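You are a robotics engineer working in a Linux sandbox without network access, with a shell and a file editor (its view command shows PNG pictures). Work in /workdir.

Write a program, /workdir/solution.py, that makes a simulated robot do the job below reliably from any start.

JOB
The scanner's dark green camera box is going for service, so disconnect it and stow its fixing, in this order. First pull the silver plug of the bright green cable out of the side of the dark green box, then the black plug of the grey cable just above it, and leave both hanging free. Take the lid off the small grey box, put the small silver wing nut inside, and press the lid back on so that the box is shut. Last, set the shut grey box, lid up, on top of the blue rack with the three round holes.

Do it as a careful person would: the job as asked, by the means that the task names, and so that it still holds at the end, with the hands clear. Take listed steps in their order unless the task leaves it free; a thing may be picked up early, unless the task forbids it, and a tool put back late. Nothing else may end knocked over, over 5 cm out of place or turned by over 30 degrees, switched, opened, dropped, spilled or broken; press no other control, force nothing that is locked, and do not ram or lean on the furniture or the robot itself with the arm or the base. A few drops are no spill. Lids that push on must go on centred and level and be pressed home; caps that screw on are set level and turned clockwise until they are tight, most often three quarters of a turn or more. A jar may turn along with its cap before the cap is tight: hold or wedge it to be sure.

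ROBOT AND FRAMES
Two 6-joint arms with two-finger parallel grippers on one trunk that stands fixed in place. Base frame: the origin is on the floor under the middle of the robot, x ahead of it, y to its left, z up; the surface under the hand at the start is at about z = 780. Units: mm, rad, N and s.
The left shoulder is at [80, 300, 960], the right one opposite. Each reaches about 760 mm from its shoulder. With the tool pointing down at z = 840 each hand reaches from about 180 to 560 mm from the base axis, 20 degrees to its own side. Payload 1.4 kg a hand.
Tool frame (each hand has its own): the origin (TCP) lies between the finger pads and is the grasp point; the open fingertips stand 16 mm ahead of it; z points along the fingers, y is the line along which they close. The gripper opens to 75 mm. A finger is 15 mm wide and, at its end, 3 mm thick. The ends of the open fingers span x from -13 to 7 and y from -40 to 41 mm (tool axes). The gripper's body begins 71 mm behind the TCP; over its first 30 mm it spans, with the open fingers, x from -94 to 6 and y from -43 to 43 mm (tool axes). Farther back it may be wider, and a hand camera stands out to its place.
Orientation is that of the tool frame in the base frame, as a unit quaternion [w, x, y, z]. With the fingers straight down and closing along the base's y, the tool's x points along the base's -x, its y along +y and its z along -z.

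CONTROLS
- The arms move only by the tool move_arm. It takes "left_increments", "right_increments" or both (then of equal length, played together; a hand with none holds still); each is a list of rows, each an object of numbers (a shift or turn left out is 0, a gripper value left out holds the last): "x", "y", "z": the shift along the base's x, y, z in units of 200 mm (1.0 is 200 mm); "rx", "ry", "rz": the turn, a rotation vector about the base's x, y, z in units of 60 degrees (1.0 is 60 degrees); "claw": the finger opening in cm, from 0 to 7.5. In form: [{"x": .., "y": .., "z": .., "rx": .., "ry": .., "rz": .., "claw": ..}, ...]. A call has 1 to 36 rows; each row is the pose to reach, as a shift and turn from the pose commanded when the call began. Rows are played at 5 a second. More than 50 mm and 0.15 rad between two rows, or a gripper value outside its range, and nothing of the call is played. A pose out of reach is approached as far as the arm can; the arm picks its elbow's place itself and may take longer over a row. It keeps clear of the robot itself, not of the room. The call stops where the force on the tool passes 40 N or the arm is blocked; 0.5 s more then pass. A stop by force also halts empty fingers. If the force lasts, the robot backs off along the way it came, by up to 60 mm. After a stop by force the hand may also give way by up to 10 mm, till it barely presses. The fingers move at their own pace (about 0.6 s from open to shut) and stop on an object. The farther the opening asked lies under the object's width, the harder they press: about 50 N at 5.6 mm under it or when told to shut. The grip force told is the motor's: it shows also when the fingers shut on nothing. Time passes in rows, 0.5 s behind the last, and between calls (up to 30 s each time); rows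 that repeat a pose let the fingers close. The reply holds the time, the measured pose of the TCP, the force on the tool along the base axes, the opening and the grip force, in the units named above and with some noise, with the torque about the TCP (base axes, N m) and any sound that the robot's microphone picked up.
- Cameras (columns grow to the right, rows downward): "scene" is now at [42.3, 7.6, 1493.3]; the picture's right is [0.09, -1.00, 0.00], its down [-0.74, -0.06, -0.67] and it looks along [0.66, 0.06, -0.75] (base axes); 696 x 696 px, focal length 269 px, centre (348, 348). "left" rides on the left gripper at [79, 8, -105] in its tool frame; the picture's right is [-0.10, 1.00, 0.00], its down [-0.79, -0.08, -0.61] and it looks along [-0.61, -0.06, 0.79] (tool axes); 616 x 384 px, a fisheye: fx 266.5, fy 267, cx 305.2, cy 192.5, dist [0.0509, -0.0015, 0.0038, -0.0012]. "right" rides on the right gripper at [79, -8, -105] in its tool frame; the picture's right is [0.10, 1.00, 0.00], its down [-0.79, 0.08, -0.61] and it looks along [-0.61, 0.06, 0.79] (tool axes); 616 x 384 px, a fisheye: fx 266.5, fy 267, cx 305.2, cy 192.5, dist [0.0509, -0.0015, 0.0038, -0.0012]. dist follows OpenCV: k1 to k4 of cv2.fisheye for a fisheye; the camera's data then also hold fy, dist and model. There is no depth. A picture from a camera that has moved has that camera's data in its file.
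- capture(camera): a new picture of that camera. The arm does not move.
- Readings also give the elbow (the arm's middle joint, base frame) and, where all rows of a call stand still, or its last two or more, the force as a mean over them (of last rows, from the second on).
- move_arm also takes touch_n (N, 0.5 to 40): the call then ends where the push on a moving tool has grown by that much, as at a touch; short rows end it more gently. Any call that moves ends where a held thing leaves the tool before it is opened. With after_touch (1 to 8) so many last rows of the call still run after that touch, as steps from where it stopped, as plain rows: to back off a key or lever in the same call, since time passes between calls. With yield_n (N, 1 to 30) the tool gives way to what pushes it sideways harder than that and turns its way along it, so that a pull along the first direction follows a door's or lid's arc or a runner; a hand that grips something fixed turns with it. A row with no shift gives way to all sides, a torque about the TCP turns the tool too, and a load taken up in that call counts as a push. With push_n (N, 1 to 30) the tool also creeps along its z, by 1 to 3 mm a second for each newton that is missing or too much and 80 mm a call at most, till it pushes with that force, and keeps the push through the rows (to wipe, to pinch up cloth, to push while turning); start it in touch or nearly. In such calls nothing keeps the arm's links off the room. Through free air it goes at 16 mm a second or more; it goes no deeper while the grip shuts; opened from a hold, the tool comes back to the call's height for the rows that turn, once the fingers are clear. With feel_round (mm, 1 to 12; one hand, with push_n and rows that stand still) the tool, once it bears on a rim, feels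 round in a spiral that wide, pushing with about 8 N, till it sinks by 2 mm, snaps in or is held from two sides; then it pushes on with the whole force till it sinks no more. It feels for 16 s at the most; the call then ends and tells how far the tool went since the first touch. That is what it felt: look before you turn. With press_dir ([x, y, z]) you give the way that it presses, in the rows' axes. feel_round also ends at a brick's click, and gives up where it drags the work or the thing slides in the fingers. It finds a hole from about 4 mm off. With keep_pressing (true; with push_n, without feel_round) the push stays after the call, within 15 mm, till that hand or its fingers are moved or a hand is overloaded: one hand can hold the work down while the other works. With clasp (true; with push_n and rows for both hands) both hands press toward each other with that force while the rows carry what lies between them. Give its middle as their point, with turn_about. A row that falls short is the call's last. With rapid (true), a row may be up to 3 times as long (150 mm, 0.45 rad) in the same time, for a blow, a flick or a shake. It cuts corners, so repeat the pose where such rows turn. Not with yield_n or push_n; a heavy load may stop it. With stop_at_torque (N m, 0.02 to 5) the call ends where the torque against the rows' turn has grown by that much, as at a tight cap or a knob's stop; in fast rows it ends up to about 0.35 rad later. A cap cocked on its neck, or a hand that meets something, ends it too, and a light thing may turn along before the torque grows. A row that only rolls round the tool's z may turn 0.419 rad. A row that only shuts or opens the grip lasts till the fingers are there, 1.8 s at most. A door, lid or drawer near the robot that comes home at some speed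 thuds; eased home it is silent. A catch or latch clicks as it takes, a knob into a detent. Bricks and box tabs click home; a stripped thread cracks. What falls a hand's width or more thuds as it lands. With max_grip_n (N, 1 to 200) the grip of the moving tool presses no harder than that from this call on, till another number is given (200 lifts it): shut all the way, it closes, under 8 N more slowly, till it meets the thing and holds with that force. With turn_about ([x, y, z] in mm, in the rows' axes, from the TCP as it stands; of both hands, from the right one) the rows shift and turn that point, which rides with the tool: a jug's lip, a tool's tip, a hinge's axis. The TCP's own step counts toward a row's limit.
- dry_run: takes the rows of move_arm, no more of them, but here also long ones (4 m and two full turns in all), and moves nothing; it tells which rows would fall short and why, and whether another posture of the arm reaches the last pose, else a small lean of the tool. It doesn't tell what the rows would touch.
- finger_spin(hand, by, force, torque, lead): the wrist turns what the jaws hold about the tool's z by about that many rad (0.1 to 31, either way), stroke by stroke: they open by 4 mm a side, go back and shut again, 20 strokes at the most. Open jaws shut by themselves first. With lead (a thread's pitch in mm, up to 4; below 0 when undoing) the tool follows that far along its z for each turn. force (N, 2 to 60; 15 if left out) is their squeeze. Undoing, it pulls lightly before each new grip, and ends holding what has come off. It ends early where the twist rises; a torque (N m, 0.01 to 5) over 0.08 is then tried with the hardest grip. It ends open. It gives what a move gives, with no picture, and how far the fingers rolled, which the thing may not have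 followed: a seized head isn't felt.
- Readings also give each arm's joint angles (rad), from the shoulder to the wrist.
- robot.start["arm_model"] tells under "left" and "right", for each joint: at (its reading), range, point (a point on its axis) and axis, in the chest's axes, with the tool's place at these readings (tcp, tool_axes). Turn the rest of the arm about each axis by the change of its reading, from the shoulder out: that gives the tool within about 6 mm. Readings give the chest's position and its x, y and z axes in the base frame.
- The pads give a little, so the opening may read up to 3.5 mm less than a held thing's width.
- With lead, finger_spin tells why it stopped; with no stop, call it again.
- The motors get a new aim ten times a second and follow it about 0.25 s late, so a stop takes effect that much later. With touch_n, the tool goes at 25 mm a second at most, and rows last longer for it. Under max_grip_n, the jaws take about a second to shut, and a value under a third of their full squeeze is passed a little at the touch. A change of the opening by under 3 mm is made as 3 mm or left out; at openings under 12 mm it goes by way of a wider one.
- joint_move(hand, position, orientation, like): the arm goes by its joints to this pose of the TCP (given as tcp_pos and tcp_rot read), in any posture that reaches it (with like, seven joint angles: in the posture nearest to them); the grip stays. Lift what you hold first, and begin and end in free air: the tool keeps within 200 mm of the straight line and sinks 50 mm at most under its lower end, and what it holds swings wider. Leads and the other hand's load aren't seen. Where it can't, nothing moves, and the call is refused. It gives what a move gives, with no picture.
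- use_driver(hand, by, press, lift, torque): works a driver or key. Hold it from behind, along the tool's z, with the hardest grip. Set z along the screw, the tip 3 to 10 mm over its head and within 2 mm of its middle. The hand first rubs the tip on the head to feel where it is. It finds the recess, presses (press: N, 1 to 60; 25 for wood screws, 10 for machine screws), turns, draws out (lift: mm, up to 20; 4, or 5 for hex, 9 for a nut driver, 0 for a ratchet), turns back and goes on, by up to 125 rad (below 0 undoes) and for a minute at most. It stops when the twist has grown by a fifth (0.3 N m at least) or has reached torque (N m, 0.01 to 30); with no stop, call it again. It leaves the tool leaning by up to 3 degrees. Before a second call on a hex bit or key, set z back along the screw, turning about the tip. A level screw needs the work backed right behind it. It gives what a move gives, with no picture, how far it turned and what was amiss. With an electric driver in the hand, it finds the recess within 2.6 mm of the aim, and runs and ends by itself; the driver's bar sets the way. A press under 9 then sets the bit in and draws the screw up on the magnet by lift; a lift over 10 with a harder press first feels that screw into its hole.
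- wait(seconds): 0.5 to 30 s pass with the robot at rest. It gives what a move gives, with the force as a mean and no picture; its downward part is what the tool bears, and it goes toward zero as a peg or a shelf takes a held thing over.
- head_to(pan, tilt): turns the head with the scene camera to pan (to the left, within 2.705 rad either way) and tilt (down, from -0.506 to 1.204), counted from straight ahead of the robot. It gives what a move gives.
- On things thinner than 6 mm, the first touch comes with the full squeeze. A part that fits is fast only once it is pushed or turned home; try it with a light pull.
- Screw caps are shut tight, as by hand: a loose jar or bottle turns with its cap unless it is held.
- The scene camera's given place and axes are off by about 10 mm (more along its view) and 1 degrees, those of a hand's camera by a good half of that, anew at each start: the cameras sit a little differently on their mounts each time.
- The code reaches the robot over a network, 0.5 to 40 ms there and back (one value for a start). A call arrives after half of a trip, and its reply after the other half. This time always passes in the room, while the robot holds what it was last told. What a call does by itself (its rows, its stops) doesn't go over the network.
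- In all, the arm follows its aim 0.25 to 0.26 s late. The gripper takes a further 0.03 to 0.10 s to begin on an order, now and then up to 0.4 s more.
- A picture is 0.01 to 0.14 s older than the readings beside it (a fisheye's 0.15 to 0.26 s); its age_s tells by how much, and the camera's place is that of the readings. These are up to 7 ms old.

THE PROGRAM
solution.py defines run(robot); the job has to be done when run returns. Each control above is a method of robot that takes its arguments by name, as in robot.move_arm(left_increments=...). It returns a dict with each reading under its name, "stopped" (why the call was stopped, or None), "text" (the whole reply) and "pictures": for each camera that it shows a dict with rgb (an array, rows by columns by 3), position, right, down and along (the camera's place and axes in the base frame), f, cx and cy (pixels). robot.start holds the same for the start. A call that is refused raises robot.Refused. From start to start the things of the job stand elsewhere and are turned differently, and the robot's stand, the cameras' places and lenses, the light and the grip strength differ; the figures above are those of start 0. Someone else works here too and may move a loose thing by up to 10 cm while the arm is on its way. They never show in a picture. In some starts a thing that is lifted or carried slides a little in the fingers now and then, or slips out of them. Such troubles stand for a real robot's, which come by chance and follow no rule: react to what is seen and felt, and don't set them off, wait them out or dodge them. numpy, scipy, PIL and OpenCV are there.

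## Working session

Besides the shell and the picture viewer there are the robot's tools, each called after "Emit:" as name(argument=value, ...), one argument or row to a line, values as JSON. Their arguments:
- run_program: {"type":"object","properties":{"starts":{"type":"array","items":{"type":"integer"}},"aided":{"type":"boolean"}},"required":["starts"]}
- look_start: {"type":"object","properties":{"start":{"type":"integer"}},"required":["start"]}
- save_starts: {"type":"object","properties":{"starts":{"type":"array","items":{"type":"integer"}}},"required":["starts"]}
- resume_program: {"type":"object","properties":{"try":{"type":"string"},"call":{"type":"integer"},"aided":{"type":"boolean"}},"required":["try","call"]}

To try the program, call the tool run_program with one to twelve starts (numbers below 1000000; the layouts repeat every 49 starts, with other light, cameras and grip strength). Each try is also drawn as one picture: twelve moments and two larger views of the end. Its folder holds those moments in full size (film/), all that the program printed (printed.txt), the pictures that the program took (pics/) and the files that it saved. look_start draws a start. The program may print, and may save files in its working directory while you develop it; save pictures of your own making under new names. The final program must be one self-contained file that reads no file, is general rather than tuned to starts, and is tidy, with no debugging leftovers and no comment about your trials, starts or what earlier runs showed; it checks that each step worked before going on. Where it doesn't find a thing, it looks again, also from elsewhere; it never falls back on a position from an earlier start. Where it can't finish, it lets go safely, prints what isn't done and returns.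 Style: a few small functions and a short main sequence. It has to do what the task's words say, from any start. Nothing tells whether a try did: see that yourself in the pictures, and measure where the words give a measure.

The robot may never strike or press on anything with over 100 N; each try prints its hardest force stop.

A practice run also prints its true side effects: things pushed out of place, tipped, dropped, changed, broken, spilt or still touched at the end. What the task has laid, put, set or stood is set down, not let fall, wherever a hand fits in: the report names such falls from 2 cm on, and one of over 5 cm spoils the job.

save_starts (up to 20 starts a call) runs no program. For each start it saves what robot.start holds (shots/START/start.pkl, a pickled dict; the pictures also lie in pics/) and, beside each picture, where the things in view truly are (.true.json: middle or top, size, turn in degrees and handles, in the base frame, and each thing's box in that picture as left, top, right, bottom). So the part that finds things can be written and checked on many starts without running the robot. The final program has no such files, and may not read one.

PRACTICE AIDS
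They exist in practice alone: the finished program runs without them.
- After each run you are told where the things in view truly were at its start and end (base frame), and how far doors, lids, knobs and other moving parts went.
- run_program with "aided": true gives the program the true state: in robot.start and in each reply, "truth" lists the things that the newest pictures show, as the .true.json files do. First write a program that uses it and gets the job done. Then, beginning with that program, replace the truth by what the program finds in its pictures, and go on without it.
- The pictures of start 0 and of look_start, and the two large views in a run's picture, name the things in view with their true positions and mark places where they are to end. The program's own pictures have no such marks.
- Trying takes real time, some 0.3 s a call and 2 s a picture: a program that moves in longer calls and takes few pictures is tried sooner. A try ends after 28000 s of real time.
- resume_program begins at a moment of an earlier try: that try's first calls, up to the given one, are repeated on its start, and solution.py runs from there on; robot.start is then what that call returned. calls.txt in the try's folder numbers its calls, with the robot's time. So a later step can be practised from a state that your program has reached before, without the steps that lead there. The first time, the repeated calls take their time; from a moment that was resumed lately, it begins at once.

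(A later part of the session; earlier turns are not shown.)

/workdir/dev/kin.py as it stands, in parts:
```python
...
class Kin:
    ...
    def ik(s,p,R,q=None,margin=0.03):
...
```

View /workdir/pics/m1.png

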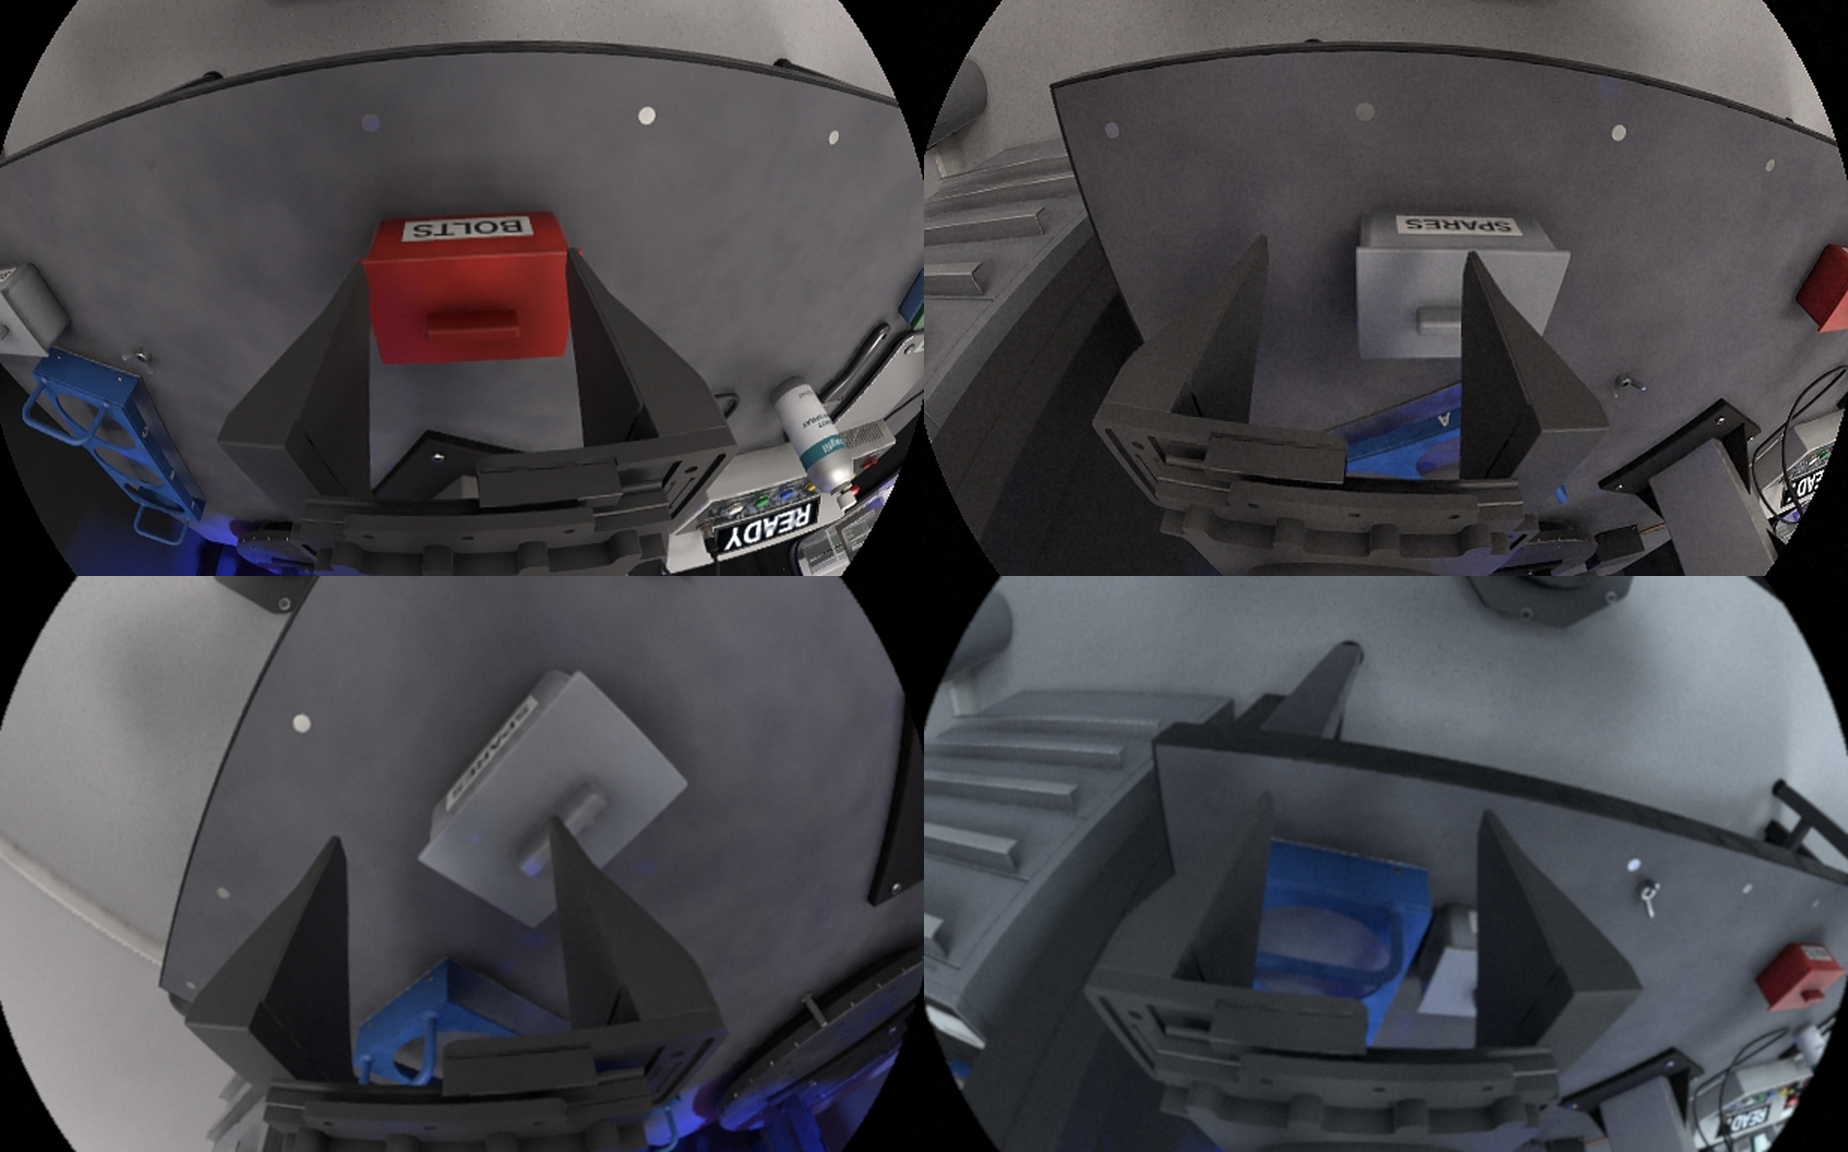

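```bash
cd /workdir; cat > dev/lib0.py <<'E'
import numpy as np, pickle, cv2, os
from scipy.spatial.transform import Rotation as Rot
def tool(yaw,lean,roll=0):
    return Rot.from_euler('z',yaw,degrees=True).as_matrix()@Rot.from_euler('y',180-lean,degrees=True).as_matrix()@Rot.from_euler('z',roll,degrees=True).as_matrix()
def q2R(q): return Rot.from_quat(np.r_[q[1:],q[0]]).as_matrix()
LOG=[]
class Arm:
    def __init__(s,robot,side):
        s.robot=robot; s.side=side; s.read(robot.start); s.cp=s.p.copy(); s.cR=s.R.copy()
    def read(s,r):
        s.r=r; s.p=np.array(r[s.side+'_tcp_pos']); s.R=q2R(r[s.side+'_tcp_rot']); s.w=r[s.side+'_grip_width']; s.F=np.array(r[s.side+'_contact_force'])
    def move(s,p=None,R=None,claw=None,step=40,hold=0,tag='',**kw):
        p=s.cp if p is None else np.array(p,float); R=s.cR if R is None else R
        d=p-s.cp; rv=Rot.from_matrix(R@s.cR.T).as_rotvec()
        n=int(max(1,np.ceil(np.linalg.norm(d)/step),np.ceil(np.linalg.norm(rv)/0.13)))
        rows=[]
        for i in list(range(1,n+1))+[n]*hold:
            a=d*i/n/200; b=rv*i/n/(np.pi/3)
            row=dict(zip(('x','y','z','rx','ry','rz'),map(float,np.r_[a,b])))
            if claw is not None: row['claw']=claw/10
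            rows.append(row)
        r=s.robot.move_arm(**{s.side+'_increments':rows},**kw)
        s.read(r); s.cp=p.copy(); s.cR=R.copy()
        print(tag,s.side,'t',r['clock'],'cmd',p.round(1),'err',(s.p-p).round(1),np.degrees(Rot.from_matrix(s.R@R.T).as_rotvec()).round(1),'F',s.F,'w',s.w,r[s.side+'_gripper_force'],r['stopped'],list(r['pictures']), [l for l in r['text'].split('\n') if 'sound' in l.lower()])
        return r
    def settle(s,p,R,n=2,**kw):
        for i in range(n):
            s.move(s.cp+(p-s.p),R@s.R.T@s.cR,**kw)
    def snap(s,tag,cam=None):
        r=s.robot.capture(camera=cam or s.side)
        LOG.append((tag,dict(r))); pickle.dump(LOG,open('log.pkl','wb'))
        return r
def truth(r,name,near=None):
    t=r['truth']; t=t['things'] if isinstance(t,dict) else t
    c=[x for x in t if x['name']==name]
    if near is not None: c.sort(key=lambda x:np.linalg.norm(np.array(x['centre'])[:2]-near[:2]))
    return c[0] if c else None
E
cat > dev/e1.py <<'E'
def run(robot):
    print(os.getcwd(), os.listdir('.'), [a for a in dir(robot) if not a.startswith('_')])
    A=Arm(robot,'right')
    c=np.array([460,-152,835.])
    R=tool(0,0)
    r=A.move(A.cp+[0,0,40]); print(r['text']); print(r.keys())
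    A.move(c+[0,0,80],R); A.settle(c+[0,0,80],R)
    r=A.snap('above'); print(r['text']); print(r['truth'])
    A.move(A.cp+[0,0,-45]); A.settle(c+[0,0,35],R)
    A.snap('near'); A.snap('near','scene')
    A.move(A.cp+[0,0,-35],step=3,touch_n=6); print(A.r['text'])
    A.snap('touch')
    A.cp=A.p.copy()
    A.move(A.cp+[0,0,3],hold=2)
    A.move(claw=0,hold=2); print(A.r['text'])
    A.snap('grip')
    for i in range(6):
        A.move(A.cp+[0,0,8],hold=2)
    r=A.snap('lift'); print(r['truth']); A.snap('lift','scene')
    A.move(A.cp+[0,0,60],hold=2)
    r=A.snap('lift'); print(r['truth']); A.snap('lift','scene')
E
cat dev/lib0.py dev/e1.py > solution.py
```

```text
(no output)
```

Emit:
run_program(
  starts=[0],
  aided=true,
)

```text
start 0: the program ran to its end; ended at 18 s after 26 calls; force stops 0; side effects: none; picture: runs/003_start0/film.png
truly, at the start (base frame, mm): data plug middle [650.0, 276.0, 1226.0], turned -120.0 degrees; trigger plug middle [659.0, 281.0, 1268.0], turned -120.0 degrees; parts box middle [460.0, -152.0, 802.0], turned -90.0 degrees; wing nut middle [542.0, -19.0, 790.0], turned 50.0 degrees; blue component rack middle [733.0, -178.0, 830.0], turned 160.0 degrees; parts box lid middle [460.0, 298.0, 835.0], turned -90.0 degrees; parts box middle [460.0, 298.0, 802.0], turned -90.0 degrees; parts box lid middle [460.0, -152.0, 835.0], turned -90.0 degrees; black scanner lead middle [762.0, 497.0, 937.0]; black link cable middle [707.0, 439.0, 1161.0]; green data cable middle [654.0, 341.0, 1241.0]; camera box data socket middle [679.0, 259.0, 1226.0], slid to -0.0 (shut 0.0, open 0.0)
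truly, at the end (base frame, mm): data plug middle [650.0, 276.0, 1226.0], turned -120.0 degrees; trigger plug middle [659.0, 281.0, 1268.0], turned -120.0 degrees; parts box middle [460.0, -161.0, 802.0], turned -90.0 degrees; wing nut middle [542.0, -19.0, 790.0], turned 50.0 degrees; blue component rack middle [733.0, -178.0, 830.0], turned 160.0 degrees; parts box lid middle [460.0, 298.0, 835.0], turned -90.0 degrees; parts box middle [460.0, 298.0, 802.0], turned -90.0 degrees; parts box lid middle [460.0, -161.0, 835.0], turned -90.0 degrees; black scanner lead middle [762.0, 497.0, 937.0]; black link cable middle [707.0, 439.0, 1161.0]; green data cable middle [654.0, 341.0, 1241.0]; camera box data socket middle [679.0, 259.0, 1226.0], slid to -0.0 (shut 0.0, open 0.0)
truly, parts that move: camera box data socket slides from 0 (shut) to 0 (open) mm: -0 at the start, -0 to -0 on the way, -0 at the end
.0], [703.0, 471.0, 1150.0], [666.0, 439.0, 1131.0], [689.0, 384.0, 1152.0]], 'top_z': 1208.0}, {'name': 'green data cable', 'centre': [654.0, 341.0, 1241.0], 'corners': [[711.0, 385.0, 1274.0], [711.0, 385.0, 1274.0], [610.0, 306.0, 1228.0], [624.0, 291.0, 1227.0]], 'top_z': 1274.0}, {'name': 'camera box data socket', 'centre': [679.0, 259.0, 1226.0], 'moves': 'slides', 'axis': [-0.87, 0.5, 0.02], 'now': -0.0, 'shut_open': [0.0, 0.0]}]
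 right t 17.9 cmd [ 459.4 -152.9  975.3] err [ 15.9   6.9 -24.5] [ 1.7 -4.9 -0. ] F [-1.3 -0.6 -1.7] w 0.0 34.8 None [] []
[{'name': 'data plug', 'centre': [650.0, 276.0, 1226.0], 'size': [14.0, 14.0, 60.0], 'yaw': -120.0, 'tilt': 89, 'foot_top_z': [1218.0, 1235.0]}, {'name': 'trigger plug', 'centre': [659.0, 281.0, 1268.0], 'size': [13.0, 13.0, 64.0], 'yaw': -120.0, 'tilt': 89, 'foot_top_z': [1260.0, 1277.0]}, {'name': 'parts box', 'centre': [460.0, -161.0, 802.0], 'size': [110.0, 75.0, 45.0], 'yaw': -90.0, 'tilt': 0, 'foot_top_z': [780.0, 825.0]}, {'name': 'wing nut', 'centre': [542.0, -19.0, 790.0], 'size': [38.0, 12.0, 19.0], 'yaw': 50.0, 'tilt': 0, 'foot_top_z': [780.0, 799.0]}, {'name': 'blue component rack', 'centre': [733.0, -178.0, 830.0], 'size': [380.0, 132.0, 100.0], 'yaw': 160.0, 'tilt': 0, 'foot_top_z': [780.0, 880.0], 'handles': [[908.0, -241.0, 875.0], [558.0, -115.0, 875.0]]}, {'name': 'parts box lid', 'centre': [460.0, 298.0, 835.0], 'size': [114.0, 79.0, 20.0], 'yaw': -90.0, 'tilt': 0, 'foot_top_z': [825.0, 845.0]}, {'name': 'parts box', 'centre': [460.0, 298.0, 802.0], 'size': [110.0, 75.0, 45.0], 'yaw': -90.0, 'tilt': 0, 'foot_top_z': [780.0, 825.0]}, {'name': 'parts box lid', 'centre': [460.0, -161.0, 835.0], 'size': [114.0, 79.0, 20.0], 'yaw': -90.0, 'tilt': 0, 'foot_top_z': [825.0, 845.0]}, {'name': 'black scanner lead', 'centre': [762.0, 497.0, 937.0], 'corners': [[928.0, 555.0, 863.0], [928.0, 651.0, 907.0], [638.0, 573.0, 790.0], [615.0, 400.0, 1195.0]], 'top_z': 1263.0}, {'name': 'black link cable', 'centre': [707.0, 439.0, 1161.0], 'corners': [[784.0, 430.0, 1207.0], [703.0, 471.0, 1150.0], [666.0, 439.0, 1131.0], [689.0, 384.0, 1152.0]], 'top_z': 1208.0}, {'name': 'green data cable', 'centre': [654.0, 341.0, 1241.0], 'corners': [[711.0, 385.0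, 1274.0], [711.0, 385.0, 1274.0], [610.0, 306.0, 1228.0], [624.0, 291.0, 1227.0]], 'top_z': 1274.0}, {'name': 'camera box data socket', 'centre': [679.0, 259.0, 1226.0], 'moves': 'slides', 'axis': [-0.87, 0.5, 0.02], 'now': -0.0, 'shut_open': [0.0, 0.0]}]
```

```bash
cd /workdir; ls runs/003_start0 runs/003_start0/*/; cut -c1-330 runs/003_start0/printed.txt; cat runs/003_start0/calls.txt | cut -c1-200 | head
```

```text
runs/003_start0:
calls.txt
film
film.png
log.pkl
pics
printed.txt
solution.py

runs/003_start0/film/:
00_0s.png
01_5s.png
02_5s.png
03_6s.png
04_6s.png
05_12s.png
06_12s.png
07_17s.png
08_17s.png
09_18s.png
10_18s.png
11_18s.png

runs/003_start0/pics/:
000_left.json
000_left.png
000_right.json
000_right.png
000_scene.json
000_scene.png
005_right.json
005_right.png
010_right.json
010_right.png
011_scene.json
011_scene.png
013_right.json
013_right.png
016_right.json
016_right.png
024_right.json
024_right.png
025_scene.json
025_scene.png
027_right.json
027_right.png
028_scene.json
028_scene.png
/workdir/runs/003_start0 ['.link', 'solution.py', 'printed.txt', 'pics'] ['Refused', 'start']
 right t 0.8 cmd [ 399.  -296.6  924.5] err [-0.2 -0.4 -7.5] [-0.   0.9  0. ] F [ 4.   1.3 -1.4] w 75.0 0.1 None [] []
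clock: 0.8
left_tcp_pos: [396.4, 297.4, 885.8]
left_tcp_rot: [-0.002, 0.005, 1.0, -0.003]
left_contact_force: [0.5, -0.3, 0.1]
left_ft_torque: [0.0, 0.0, 0.0]
left_grip_width: 75.0
left_gripper_force: 0.0
left_joint angles: [0.005, 0.466, 0.0, 1.625, 1.052, 1.566, -0.003]
left_elbow: [199.0, 299.0, 1196.1]
right_tcp_pos: [398.8, -297.0, 917.0]
right_tcp_rot: [-0.004, -0.004, 1.0, 0.005]
right_contact_force: [4.0, 1.3, -1.4]
right_ft_torque: [0.04, -0.09, -0.07]
right_grip_width: 75.0
right_gripper_force: 0.1
right_joint angles: [0.003, 0.456, 0.0, 1.517, 1.18, 1.56, -0.003]
right_elbow: [195.9, -298.8, 1196.9]
right joints allow a turn about the tool's z of: [2.094, -2.094]
chest position: [0.0, 0.1, 959.9]
chest axes: [[1.0, 0.0, 0.0], [0.0, 1.0, 0.0], [0.0, 0.0, 1.0]]
head pan, tilt: [0.086, 0.841]
dict_keys(['stopped', 'text', 'clock', 'left_tcp_pos', 'left_tcp_rot', 'left_contact_force', 'left_ft_torque', 'left_grip_width', 'left_gripper_force', 'left_joint angles', 'left_elbow', 'right_tcp_pos', 'right_tcp_rot', 'right_contact_force', 'right_ft_torque', 'right_grip_width', 'right_gripper_force', 'right_joint angles', 'r
 right t 2.1 cmd [ 460. -152.  915.] err [ 1.7 -0.1  2. ] [ 0.8 -0.3  0.3] F [-11.1  -4.5  -1.9] w 75.0 0.0 None [] []
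 right t 2.9 cmd [ 458.3 -151.9  913. ] err [ 2.7 -0.9  3.3] [ 0.6 -0.6  0.2] F [-4.5 -2.6 -0.4] w 75.0 0.0 None [] []
 right t 3.6 cmd [ 457.3 -151.1  911.7] err [ 1.7 -1.3  2.5] [ 0.2 -0.3  0.1] F [3.5 1.  0.2] w 75.0 0.1 None [] []
taken
[{'name': 'data plug', 'centre': [650.0, 276.0, 1226.0], 'size': [14.0, 14.0, 60.0], 'yaw': -120.0, 'tilt': 89, 'foot_top_z': [1218.0, 1235.0]}, {'name': 'trigger plug', 'centre': [659.0, 281.0, 1268.0], 'size': [13.0, 13.0, 64.0], 'yaw': -120.0, 'tilt': 89, 'foot_top_z': [1260.0, 1277.0]}, {'name': 'parts box', 'centre': [460.0
 right t 4.6 cmd [ 457.3 -151.1  866.7] err [ 2.6 -0.2  2.9] [ 0.2 -0.2  0.1] F [5.9 1.8 1.2] w 75.0 0.1 None [] []
 right t 5.3 cmd [ 457.4 -151.8  867.1] err [ 1.3 -0.7  0. ] [-0.1  0.2 -0. ] F [3.  2.  0.3] w 75.0 0.1 None [] []
 right t 6.1 cmd [ 458.7 -151.3  870. ] err [ 0.1 -1.6 -3.8] [-0.3  0.8 -0.2] F [-3.1 -1.7 -0.9] w 75.0 0.0 None [] []
 right t 7.1 cmd [ 458.7 -151.3  835. ] err [ 0.7 -1.6 29.3] [-0.3  0.7 -0.2] F [4.8 1.8 0.3] w 75.0 0.0 stopped in row 2 (right hand): the force on the tool changed by as much as was asked; the commanded pose now lies on the row's line, as far along as the tool got [] []
clock: 7.1
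left_tcp_pos: [396.4, 297.3, 885.8]
left_tcp_rot: [-0.002, 0.005, 1.0, -0.003]
left_contact_force: [-0.7, 0.4, -0.7]
left_ft_torque: [0.0, 0.0, 0.01]
left_grip_width: 75.0
left_gripper_force: 0.2
left_joint angles: [0.005, 0.466, 0.0, 1.625, 1.052, 1.566, -0.003]
left_elbow: [199.0, 299.0, 1196.1]
right_tcp_pos: [459.4, -152.9, 864.3]
right_tcp_rot: [-0.004, 0.002, 1.0, -0.002]
right_contact_force: [4.8, 1.8, 0.3]
right_ft_torque: [-0.04, 0.02, -0.09]
right_grip_width: 75.0
right_gripper_force: 0.0
right_joint angles: [0.319, 0.852, 0.0, 1.079, 1.22, 1.571, 0.325]
right_elbow: [267.0, -231.2, 1134.1]
right joints allow a turn about the tool's z of: [1.745, -2.443]
chest position: [0.0, 0.1, 959.9]
chest axes: [[1.0, 0.0, 0.0], [0.0, 1.0, 0.0], [0.0, 0.0, 1.0]]
head pan, tilt: [0.086, 0.841]
stopped in row 2 (right hand): the force on the tool changed by as much as was asked; the commanded pose now lies on the row's line, as far along as the tool got
 right t 8.3 cmd [ 459.4 -152.9  867.3] err [-0.5  0.4 -2.7] [-0.3  0.7 -0.2] F [ 4.1  2.2 -0.9] w 75.0 0.1 None [] []
 right t 9.9 cmd [ 459.4 -152.9  867.3] err [-0.6  1.2 -3.3] [-0.2  0.6 -0. ] F [ 6.6  1.8 -0.1] w 0.0 35.1 None [] []
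clock: 9.9
left_tcp_pos: [396.4, 297.3, 885.8]
left_tcp_rot: [-0.002, 0.005, 1.0, -0.003]
left_contact_force: [-0.7, -0.3, 0.3]
left_mean force: [-0.02, 0.22, -0.09]
left_ft_torque: [0.01, 0.01, -0.03]
left_grip_width: 75.0
left_gripper_force: 0.1
left_joint angles: [0.005, 0.466, 0.0, 1.625, 1.052, 1.566, -0.003]
left_elbow: [199.0, 299.0, 1196.1]
right_tcp_pos: [458.8, -151.7, 864.0]
right_tcp_rot: [-0.003, 0.0, 1.0, -0.001]
right_contact_force: [6.6, 1.8, -0.1]
right_mean force: [5.96, 1.66, -0.19]
right_ft_torque: [0.01, 0.05, 0.0]
right_grip_width: 0.0
right_gripper_force: 35.1
right_joint angles: [0.323, 0.848, 0.0, 1.086, 1.215, 1.571, 0.323]
right_elbow: [267.0, -231.1, 1135.1]
right joints allow a turn about the tool's z of: [1.745, -2.443]
chest position: [0.0, 0.1, 959.9]
chest axes: [[1.0, 0.0, 0.0], [0.0, 1.0, 0.0], [0.0, 0.0, 1.0]]
head pan, tilt: [0.086, 0.841]
 right t 11.1 cmd [ 459.4 -152.9  875.3] err [-2.8  0.5 -6.3] [-0.3  0.8  0.1] F [-0.9 -1.  -1.7] w 0.0 35.2 None [] []
 right t 12.2 cmd [ 459.4 -152.9  883.3] err [-1.4  0.6 -4.7] [-0.2  0.7 -0. ] F [-1.1  0.3 -1.6] w 0.0 35.1 None [] []
 right t 13.3 cmd [ 459.4 -152.9  891.3] err [-1.8  0.4 -5.7] [-0.3  0.7 -0. ] F [ 0.   0.5 -2. ] w 0.0 35.4 None [] []
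 right t 14.5 cmd [ 459.4 -152.9  899.3] err [-1.6  1.1 -4.5] [-0.2  0.6  0.1] F [-0.6  0.5 -1.9] w 0.0 34.8 None [] []
 right t 15.7 cmd [ 459.4 -152.9  907.3] err [-2.   0.7 -5.9] [-0.3  0.7 -0. ] F [ 0.2  0.6 -2.1] w 0.0 35.0 None [] []
 right t 16.8 cmd [ 459.4 -152.9  915.3] err [-0.1  0.9  0.9] [ 0. -0. -0.] F [-3.7 -1.6 -1.9] w 0.0 35.3 None [] []
[{'name': 'data plug', 'centre': [650.0, 276.0, 1226.0], 'size': [14.0, 14.0, 60.0], 'yaw': -120.0, 'tilt': 89, 'foot_top_z': [1218.0, 1235.0]}, {'name': 'trigger plug', 'centre': [659.0, 281.0, 1268.0], 'size': [13.0, 13.0, 64.0], 'yaw': -120.0, 'tilt': 89, 'foot_top_z': [1260.0, 1277.0]}, {'name': 'parts box', 'centre': [460.0
 right t 17.9 cmd [ 459.4 -152.9  975.3] err [ 15.9   6.9 -24.5] [ 1.7 -4.9 -0. ] F [-1.3 -0.6 -1.7] w 0.0 34.8 None [] []
[{'name': 'data plug', 'centre': [650.0, 276.0, 1226.0], 'size': [14.0, 14.0, 60.0], 'yaw': -120.0, 'tilt': 89, 'foot_top_z': [1218.0, 1235.0]}, {'name': 'trigger plug', 'centre': [659.0, 281.0, 1268.0], 'size': [13.0, 13.0, 64.0], 'yaw': -120.0, 'tilt': 89, 'foot_top_z': [1260.0, 1277.0]}, {'name': 'parts box', 'centre': [460.0
1 0.8 s move_arm
2 2.1 s move_arm
3 2.9 s move_arm
4 3.6 s move_arm
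5 3.6 s capture
6 4.6 s move_arm
7 5.3 s move_arm
8 6.1 s move_arm
9 6.1 s capture
10 6.2 s capture
```

View /workdir/runs/003_start0/film.png

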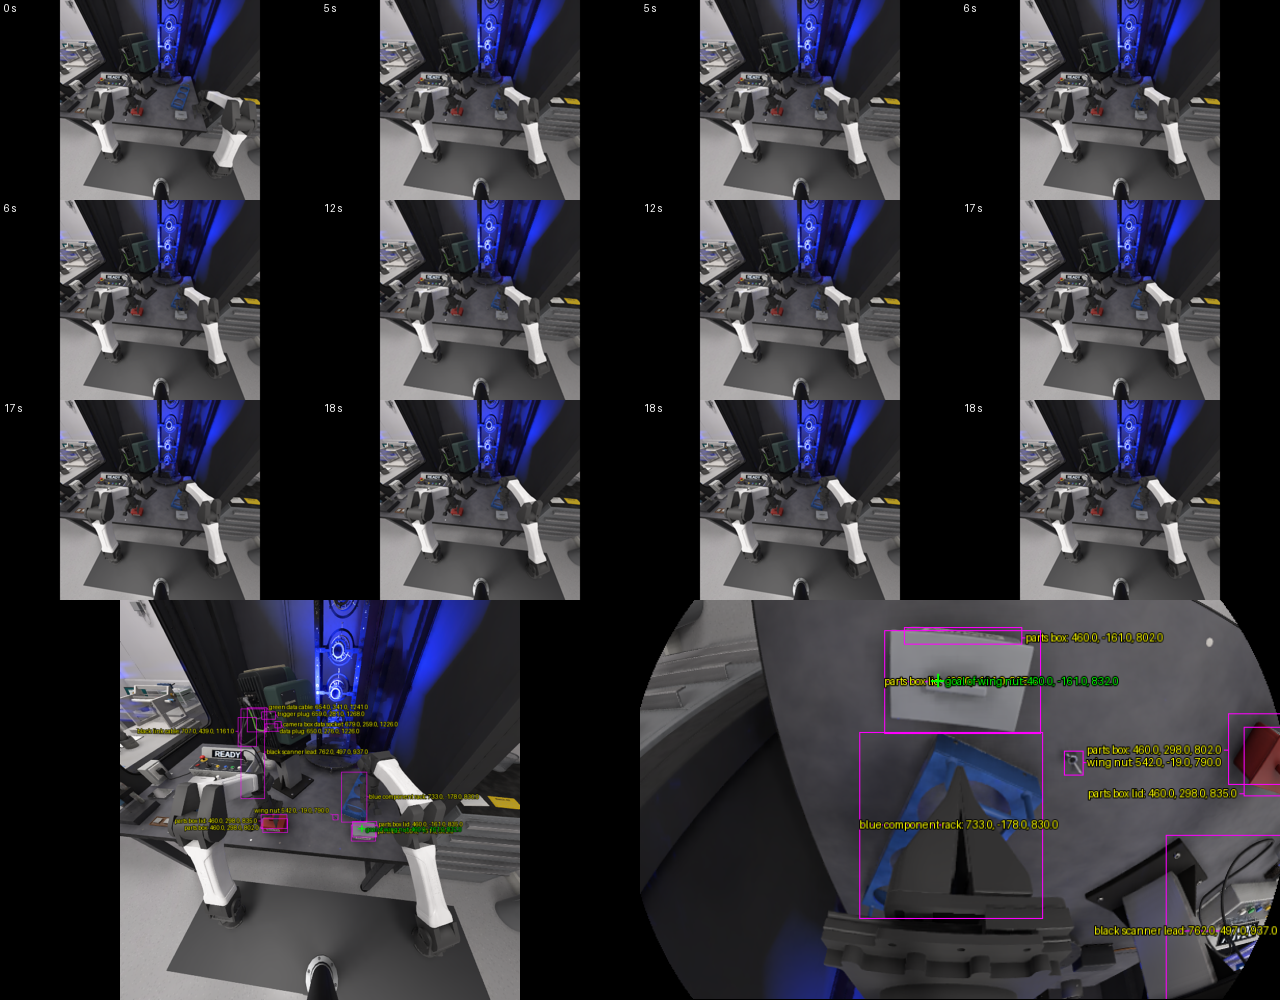

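```bash
cd /workdir; cat > dev/mont.py <<'E'
import sys
from PIL import Image, ImageDraw
def mont(files,out='/workdir/pics/m1.png',cols=2,scale=1.0,crop=None):
    ims=[]
    for f in files:
        im=Image.open(f).convert('RGB') if isinstance(f,str) else Image.fromarray(f)
        if crop: im=im.crop(crop)
        im=im.resize((int(im.width*scale),int(im.height*scale)),Image.LANCZOS)
        if isinstance(f,str): ImageDraw.Draw(im).text((3,3),'/'.join(f.split('/')[-3::2]),fill=(255,255,0))
        ims.append(im)
    w=max(i.width for i in ims);h=max(i.height for i in ims)
    W=Image.new('RGB',(w*cols,h*((len(ims)+cols-1)//cols)))
    for k,i in enumerate(ims): W.paste(i,(w*(k%cols),h*(k//cols)))
    W.save(out)
if __name__=='__main__':
    a=sys.argv[1:]; crop=None
    if ',' in a[2]: crop=tuple(map(int,a.pop(2).split(',')))
    mont(a[2:],cols=int(a[0]),scale=float(a[1]),crop=crop)
E
python3 dev/mont.py 2 1.2 runs/003_start0/pics/{005,010,013,016}_right.png
```

```text
(no output)
```

View /workdir/pics/m1.png

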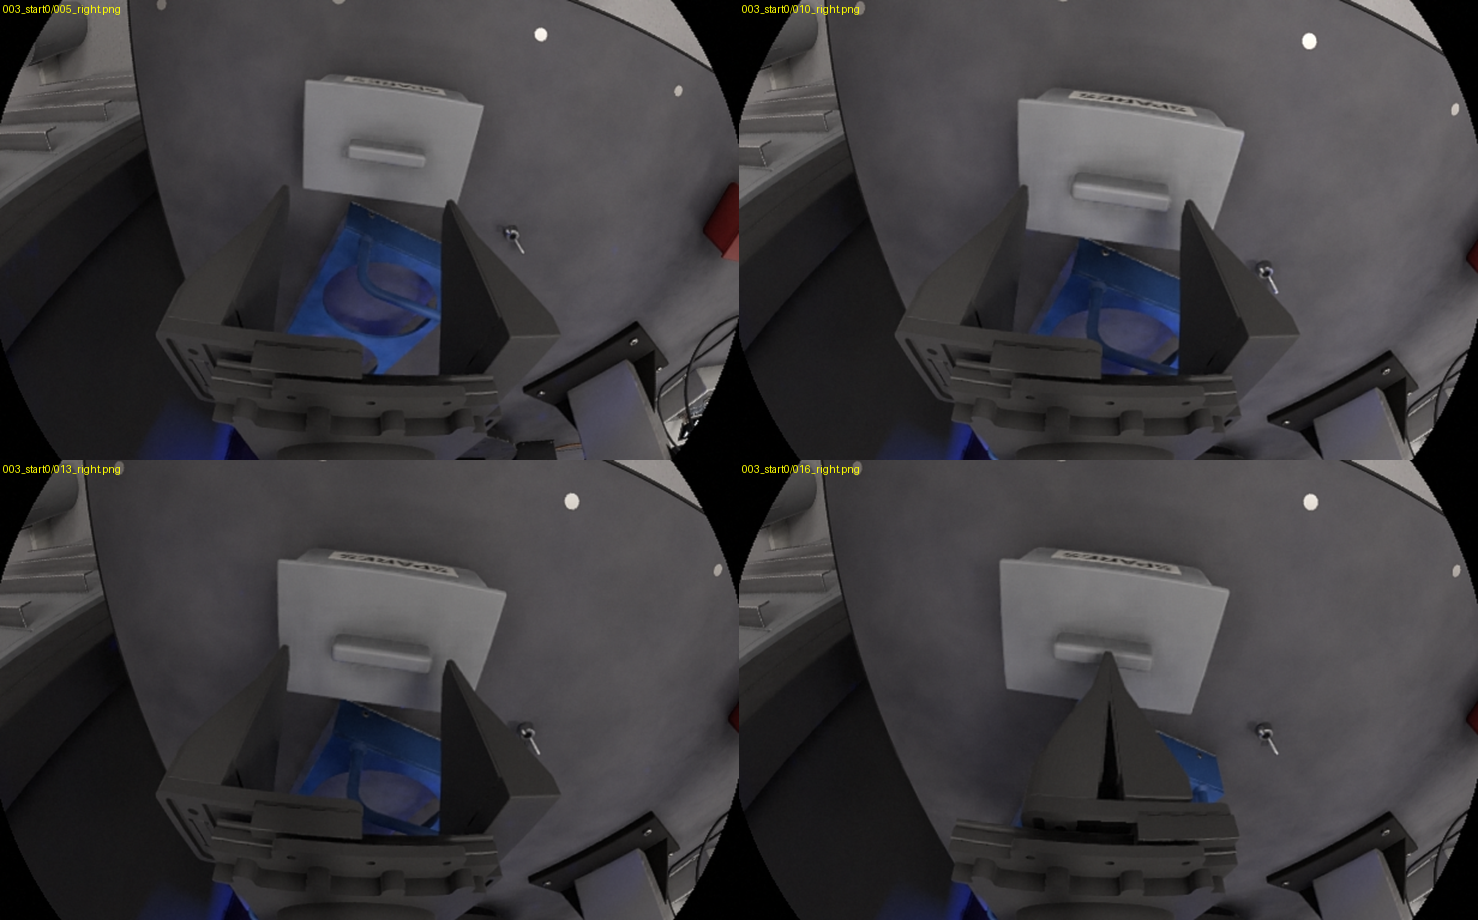

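```bash
cd /workdir; cat > dev/r1.py <<'E'
from kin import *
s=pickle.load(open('/workdir/shots/0/start.pkl','rb'))
K={a:Kin(s['arm_model'][a],np.array(s['chest position'])) for a in('left','right')}
print(tool(0,90,90).round(2))
for a,p,y0 in [('left',[650,276],-30),('left',[700,176],-30),('left',[550,226],-30),('left',[700,276],-30),('left',[335,655],15),('right',[655,-335],-75),('right',[600,176],-30)]:
  for roll in (90,-90):
    for lean in (75,90,105):
      print(a,p,roll,lean,[d for d in range(0,111,10) if all(K[a].ik(np.r_[p,z],tool(y0+d,lean,roll))[1] for z in (1226,1268))])
E
cd dev; python3 r1.py
```

```text
[[ 0. -0.  1.]
 [ 1.  0.  0.]
 [-0.  1.  0.]]
left [650, 276] 90 75 [0, 10, 20, 30, 40]
left [650, 276] 90 90 [0, 10, 20, 30, 40, 50, 60]
left [650, 276] 90 105 [0, 10, 20, 30, 40, 50, 60, 70]
left [650, 276] -90 75 [20, 30, 40, 50, 60]
left [650, 276] -90 90 [0, 10, 20, 30, 40, 50, 60, 70, 80, 90]
left [650, 276] -90 105 [0, 10, 20, 30, 40, 50, 60, 70, 80, 90]
left [700, 176] 90 75 []
left [700, 176] 90 90 [0, 10, 20, 30]
left [700, 176] 90 105 [0, 10, 20, 30, 40]
left [700, 176] -90 75 []
left [700, 176] -90 90 [10, 20, 30, 40, 50, 60]
left [700, 176] -90 105 [0, 10, 20, 30, 40, 50, 60, 70]
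left [550, 226] 90 75 [0, 10, 20, 30, 40, 50, 60]
left [550, 226] 90 90 [0, 10, 20, 30, 40, 50, 60, 70]
left [550, 226] 90 105 [0, 10, 20, 30, 40, 50, 60]
left [550, 226] -90 75 [0, 10, 20, 30, 40, 50, 60]
left [550, 226] -90 90 [0, 10, 20, 30, 40, 50, 60, 70, 80]
left [550, 226] -90 105 [0, 10, 20, 30, 40, 50, 60, 70, 80]
left [700, 276] 90 75 []
left [700, 276] 90 90 [0, 10, 20, 30, 40]
left [700, 276] 90 105 [0, 10, 20, 30, 40, 50, 60]
left [700, 276] -90 75 []
left [700, 276] -90 90 [10, 20, 30, 40, 50, 60, 70]
left [700, 276] -90 105 [0, 10, 20, 30, 40, 50, 60, 70, 80, 90]
left [335, 655] 90 75 [0, 10, 20, 30, 40, 50, 60, 70, 80]
left [335, 655] 90 90 [0, 10, 20, 30, 40, 50, 60, 70, 80, 90, 100]
left [335, 655] 90 105 [0, 10, 20, 30, 40, 50, 60, 70]
left [335, 655] -90 75 [0, 10, 20, 30, 40, 50, 60, 70]
left [335, 655] -90 90 [0, 10, 20, 30, 40, 50, 60, 70, 80, 90]
left [335, 655] -90 105 [0, 10, 20, 30, 40, 50, 60, 70, 90]
right [655, -335] 90 75 [40, 50, 60, 70, 80]
right [655, -335] 90 90 [10, 20, 30, 40, 50, 60, 70, 80, 90, 100]
right [655, -335] 90 105 [10, 20, 30, 40, 50, 60, 70, 80, 90, 100, 110]
right [655, -335] -90 75 [70, 80, 90, 100]
right [655, -335] -90 90 [40, 50, 60, 70, 80, 90, 100, 110]
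right [655, -335] -90 105 [30, 40, 50, 60, 70, 80, 90, 100, 110]
right [600, 176] 90 75 []
right [600, 176] 90 90 []
right [600, 176] 90 105 []
right [600, 176] -90 75 []
right [600, 176] -90 90 []
right [600, 176] -90 105 []
```

```bash
cd /workdir; cat > dev/e2.py <<'E'
def show(r,*names):
    for t in r['truth']:
        if t['name'] in names: print('    ',t['name'],t['centre'],t.get('yaw'),t.get('tilt'))
def run(robot):
    A=Arm(robot,'right')
    c=np.array([460,-152,835.])
    R=tool(0,0)
    r=A.move(A.cp+[0,0,40])
    A.move(c+[0,0,80],R)
    A.move(c+[0,0,16],step=10); 
    A.snap('near')
    A.move(claw=0,hold=2)
    A.snap('grip')
    for i in range(6):
        A.move(A.cp+[0,0,8],hold=2)
    r=A.snap('lift'); show(r,'parts box','parts box lid'); A.snap('lift','scene')
    L=Arm(robot,'left')
    L.move([380,300,1000],tool(0,40))
    p=np.array([650,276,1226.]); R=tool(25,90,-90)
    L.move([450,230,1200],R)
    for d in (120,80,50,25):
        L.move(p-R[:,2]*d,R,step=15); L.settle(p-R[:,2]*d,R,n=1)
        L.snap('plug')
    L.snap('plug','scene')
E
cat dev/lib0.py dev/e2.py > solution.py
```

```text
(no output)
```

Emit:
run_program(
  starts=[0],
  aided=true,
)

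```text
start 0: the program ran to its end; ended at 27 s after 29 calls; force stops 0; side effects: grey box/cap is still touched; picture: runs/004_start0/film.png
truly, at the start (base frame, mm): data plug middle [650.0, 276.0, 1226.0], turned -120.0 degrees; trigger plug middle [659.0, 281.0, 1268.0], turned -120.0 degrees; parts box middle [460.0, -152.0, 802.0], turned -90.0 degrees; wing nut middle [542.0, -19.0, 790.0], turned 50.0 degrees; blue component rack middle [733.0, -178.0, 830.0], turned 160.0 degrees; parts box lid middle [460.0, 298.0, 835.0], turned -90.0 degrees; parts box middle [460.0, 298.0, 802.0], turned -90.0 degrees; parts box lid middle [460.0, -152.0, 835.0], turned -90.0 degrees; black scanner lead middle [762.0, 497.0, 937.0]; black link cable middle [707.0, 439.0, 1161.0]; green data cable middle [654.0, 341.0, 1241.0]; camera box data socket middle [679.0, 259.0, 1226.0], slid to -0.0 (shut 0.0, open 0.0)
truly, at the end (base frame, mm): data plug middle [650.0, 276.0, 1226.0], turned -120.0 degrees; trigger plug middle [659.0, 281.0, 1268.0], turned -120.0 degrees; parts box middle [460.0, -157.0, 841.0], turned -90.0 degrees; wing nut middle [542.0, -19.0, 790.0], turned 50.0 degrees; blue component rack middle [733.0, -178.0, 830.0], turned 160.0 degrees; parts box lid middle [460.0, -157.0, 874.0], turned -90.0 degrees; camera box data socket middle [679.0, 259.0, 1226.0], slid to -0.0 (shut 0.0, open 0.0); camera box trigger socket middle [687.0, 265.0, 1268.0], slid to 0.0 (shut 0.0, open 0.0); grey trigger cable middle [654.0, 332.0, 1270.0]; green data cable middle [654.0, 341.0, 1241.0]; scanner box middle [805.0, 292.0, 1230.0], turned -120.0 degrees; black link cable middle [707.0, 439.0, 1161.0]; black scanner lead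 middle [762.0, 497.0, 937.0]; parts box lid middle [460.0, 298.0, 835.0], turned -90.0 degrees
truly, parts that move: camera box data socket slides from 0 (shut) to 0 (open) mm: -0 at the start, -0 to -0 on the way, -0 at the end; camera box trigger socket slides from 0 (shut) to 0 (open) mm: 0 at the start, 0 to 0 on the way, 0 at the end
md [ 399.  -296.6  924.5] err [ 0.2 -0.2 -7. ] [-0.   0.9  0. ] F [-0.7  1.  -2. ] w 75.0 0.1 None [] []
 right t 2.1 cmd [ 460. -152.  915.] err [ 1.9 -0.8  1.9] [ 0.7 -0.3  0.5] F [-12.   -4.8  -2.1] w 75.0 0.0 None [] []
 right t 4.1 cmd [ 460. -152.  851.] err [-0.1  0.5  2.8] [0.5 0.1 0. ] F [ 1.6 -0.6  1.2] w 75.0 0.0 None [] []
 right t 5.5 cmd [ 460. -152.  851.] err [0.4 0.6 2.7] [ 0.3 -0.1  0.1] F [5.2 0.  1.8] w 49.3 50.0 None [] []
 right t 6.7 cmd [ 460. -152.  859.] err [-0.9  0.  -4.9] [0.3 0.2 0.1] F [-1.2 -0.2 -1.8] w 49.3 50.0 None [] []
 right t 7.8 cmd [ 460. -152.  867.] err [-1.3  0.  -5.7] [0.2 0.3 0.1] F [-2.5 -1.7 -1.6] w 49.3 49.7 None [] []
 right t 8.9 cmd [ 460. -152.  875.] err [-0.4 -0.5 -6.4] [0.2 0.3 0. ] F [-2.4 -1.  -2.3] w 49.3 49.9 None [] []
 right t 10.1 cmd [ 460. -152.  883.] err [ 0.1 -0.1 -5.5] [0.2 0.3 0. ] F [-1.5 -0.3 -1.8] w 49.3 49.9 None [] []
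 right t 11.2 cmd [ 460. -152.  891.] err [-1.3 -0.1 -7.9] [0.1 0.7 0.1] F [-1.  -0.7 -1.8] w 49.3 50.3 None [] []
 right t 12.4 cmd [ 460. -152.  899.] err [-0.4  0.  -6.9] [0.2 0.6 0.1] F [-1.7 -0.8 -2.4] w 49.3 49.6 None [] []
     parts box [459.0, -158.0, 840.0] -90.0 0
     parts box lid [460.0, -158.0, 873.0] -90.0 0
     parts box lid [460.0, 298.0, 835.0] -90.0 0
     parts box [460.0, 298.0, 802.0] -90.0 0
 left t 14.2 cmd [ 380.  300. 1000.] err [0.  1.  0.6] [-0.1 -0.1 -0. ] F [ 1.1 -0.1  3. ] w 75.0 0.0 None [] []
 left t 18.2 cmd [ 450.  230. 1200.] err [-0.9 -0.2 -4.6] [0.4 0.8 0.1] F [-1.6  1.7  1.2] w 75.0 0.0 None [] []
 left t 20.1 cmd [ 541.2  225.3 1226. ] err [-2.3 -1.1  0.1] [ 0.1 -0.2  0.3] F [-4.1  1.6 -3.7] w 75.0 0.0 None [] []
 left t 20.9 cmd [ 543.6  226.4 1225.9] err [-2.9 -0.3  0.8] [ 0.1 -0.1  0.1] F [-4.   0.3 -1.7] w 75.0 0.1 None [] []
 left t 22.1 cmd [ 577.5  242.2 1226. ] err [-2.6 -0.8 -0.4] [ 0.2  0.3 -0.1] F [-5.   0.6 -2.4] w 75.0 0.1 None [] []
 left t 22.8 cmd [ 580.1  243.  1226.4] err [-2.4 -0.7 -2.5] [ 0.3  0.7 -0.1] F [-4.9  0.6 -1.4] w 75.0 0.1 None [] []
 left t 23.8 cmd [ 604.7  254.9 1226. ] err [-2.4 -1.3  0.5] [ 0.2 -0.   0.1] F [-7.2  0.3 -3.6] w 75.0 0.1 None [] []
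 left t 24.6 cmd [ 607.1  256.1 1225.5] err [-2.5 -0.  -0.1] [0.3 0.  0.2] F [-3.8 -0.1 -1.2] w 75.0 0.0 None [] []
 left t 25.7 cmd [ 627.3  265.4 1226. ] err [-2.6  0.6  1.7] [ 0.  -0.2  0.2] F [-8.1  1.4 -4.5] w 75.0 0.1 None [] []
 left t 26.4 cmd [ 630.   264.9 1224.3] err [-2.6  0.4  1.9] [ 0.2 -0.2  0.3] F [-8.   1.2 -4.7] w 75.0 0.1 None [] []
```

```bash
cd /workdir; ls runs/004_start0/pics/*.png; python3 dev/mont.py 2 1.4 $(ls runs/004_start0/pics/*_left.png | tail -4)
```

```text
runs/004_start0/pics/000_left.png
runs/004_start0/pics/000_right.png
runs/004_start0/pics/000_scene.png
runs/004_start0/pics/004_right.png
runs/004_start0/pics/007_right.png
runs/004_start0/pics/015_right.png
runs/004_start0/pics/016_scene.png
runs/004_start0/pics/022_left.png
runs/004_start0/pics/025_left.png
runs/004_start0/pics/029_left.png
runs/004_start0/pics/032_left.png
runs/004_start0/pics/033_scene.png
```

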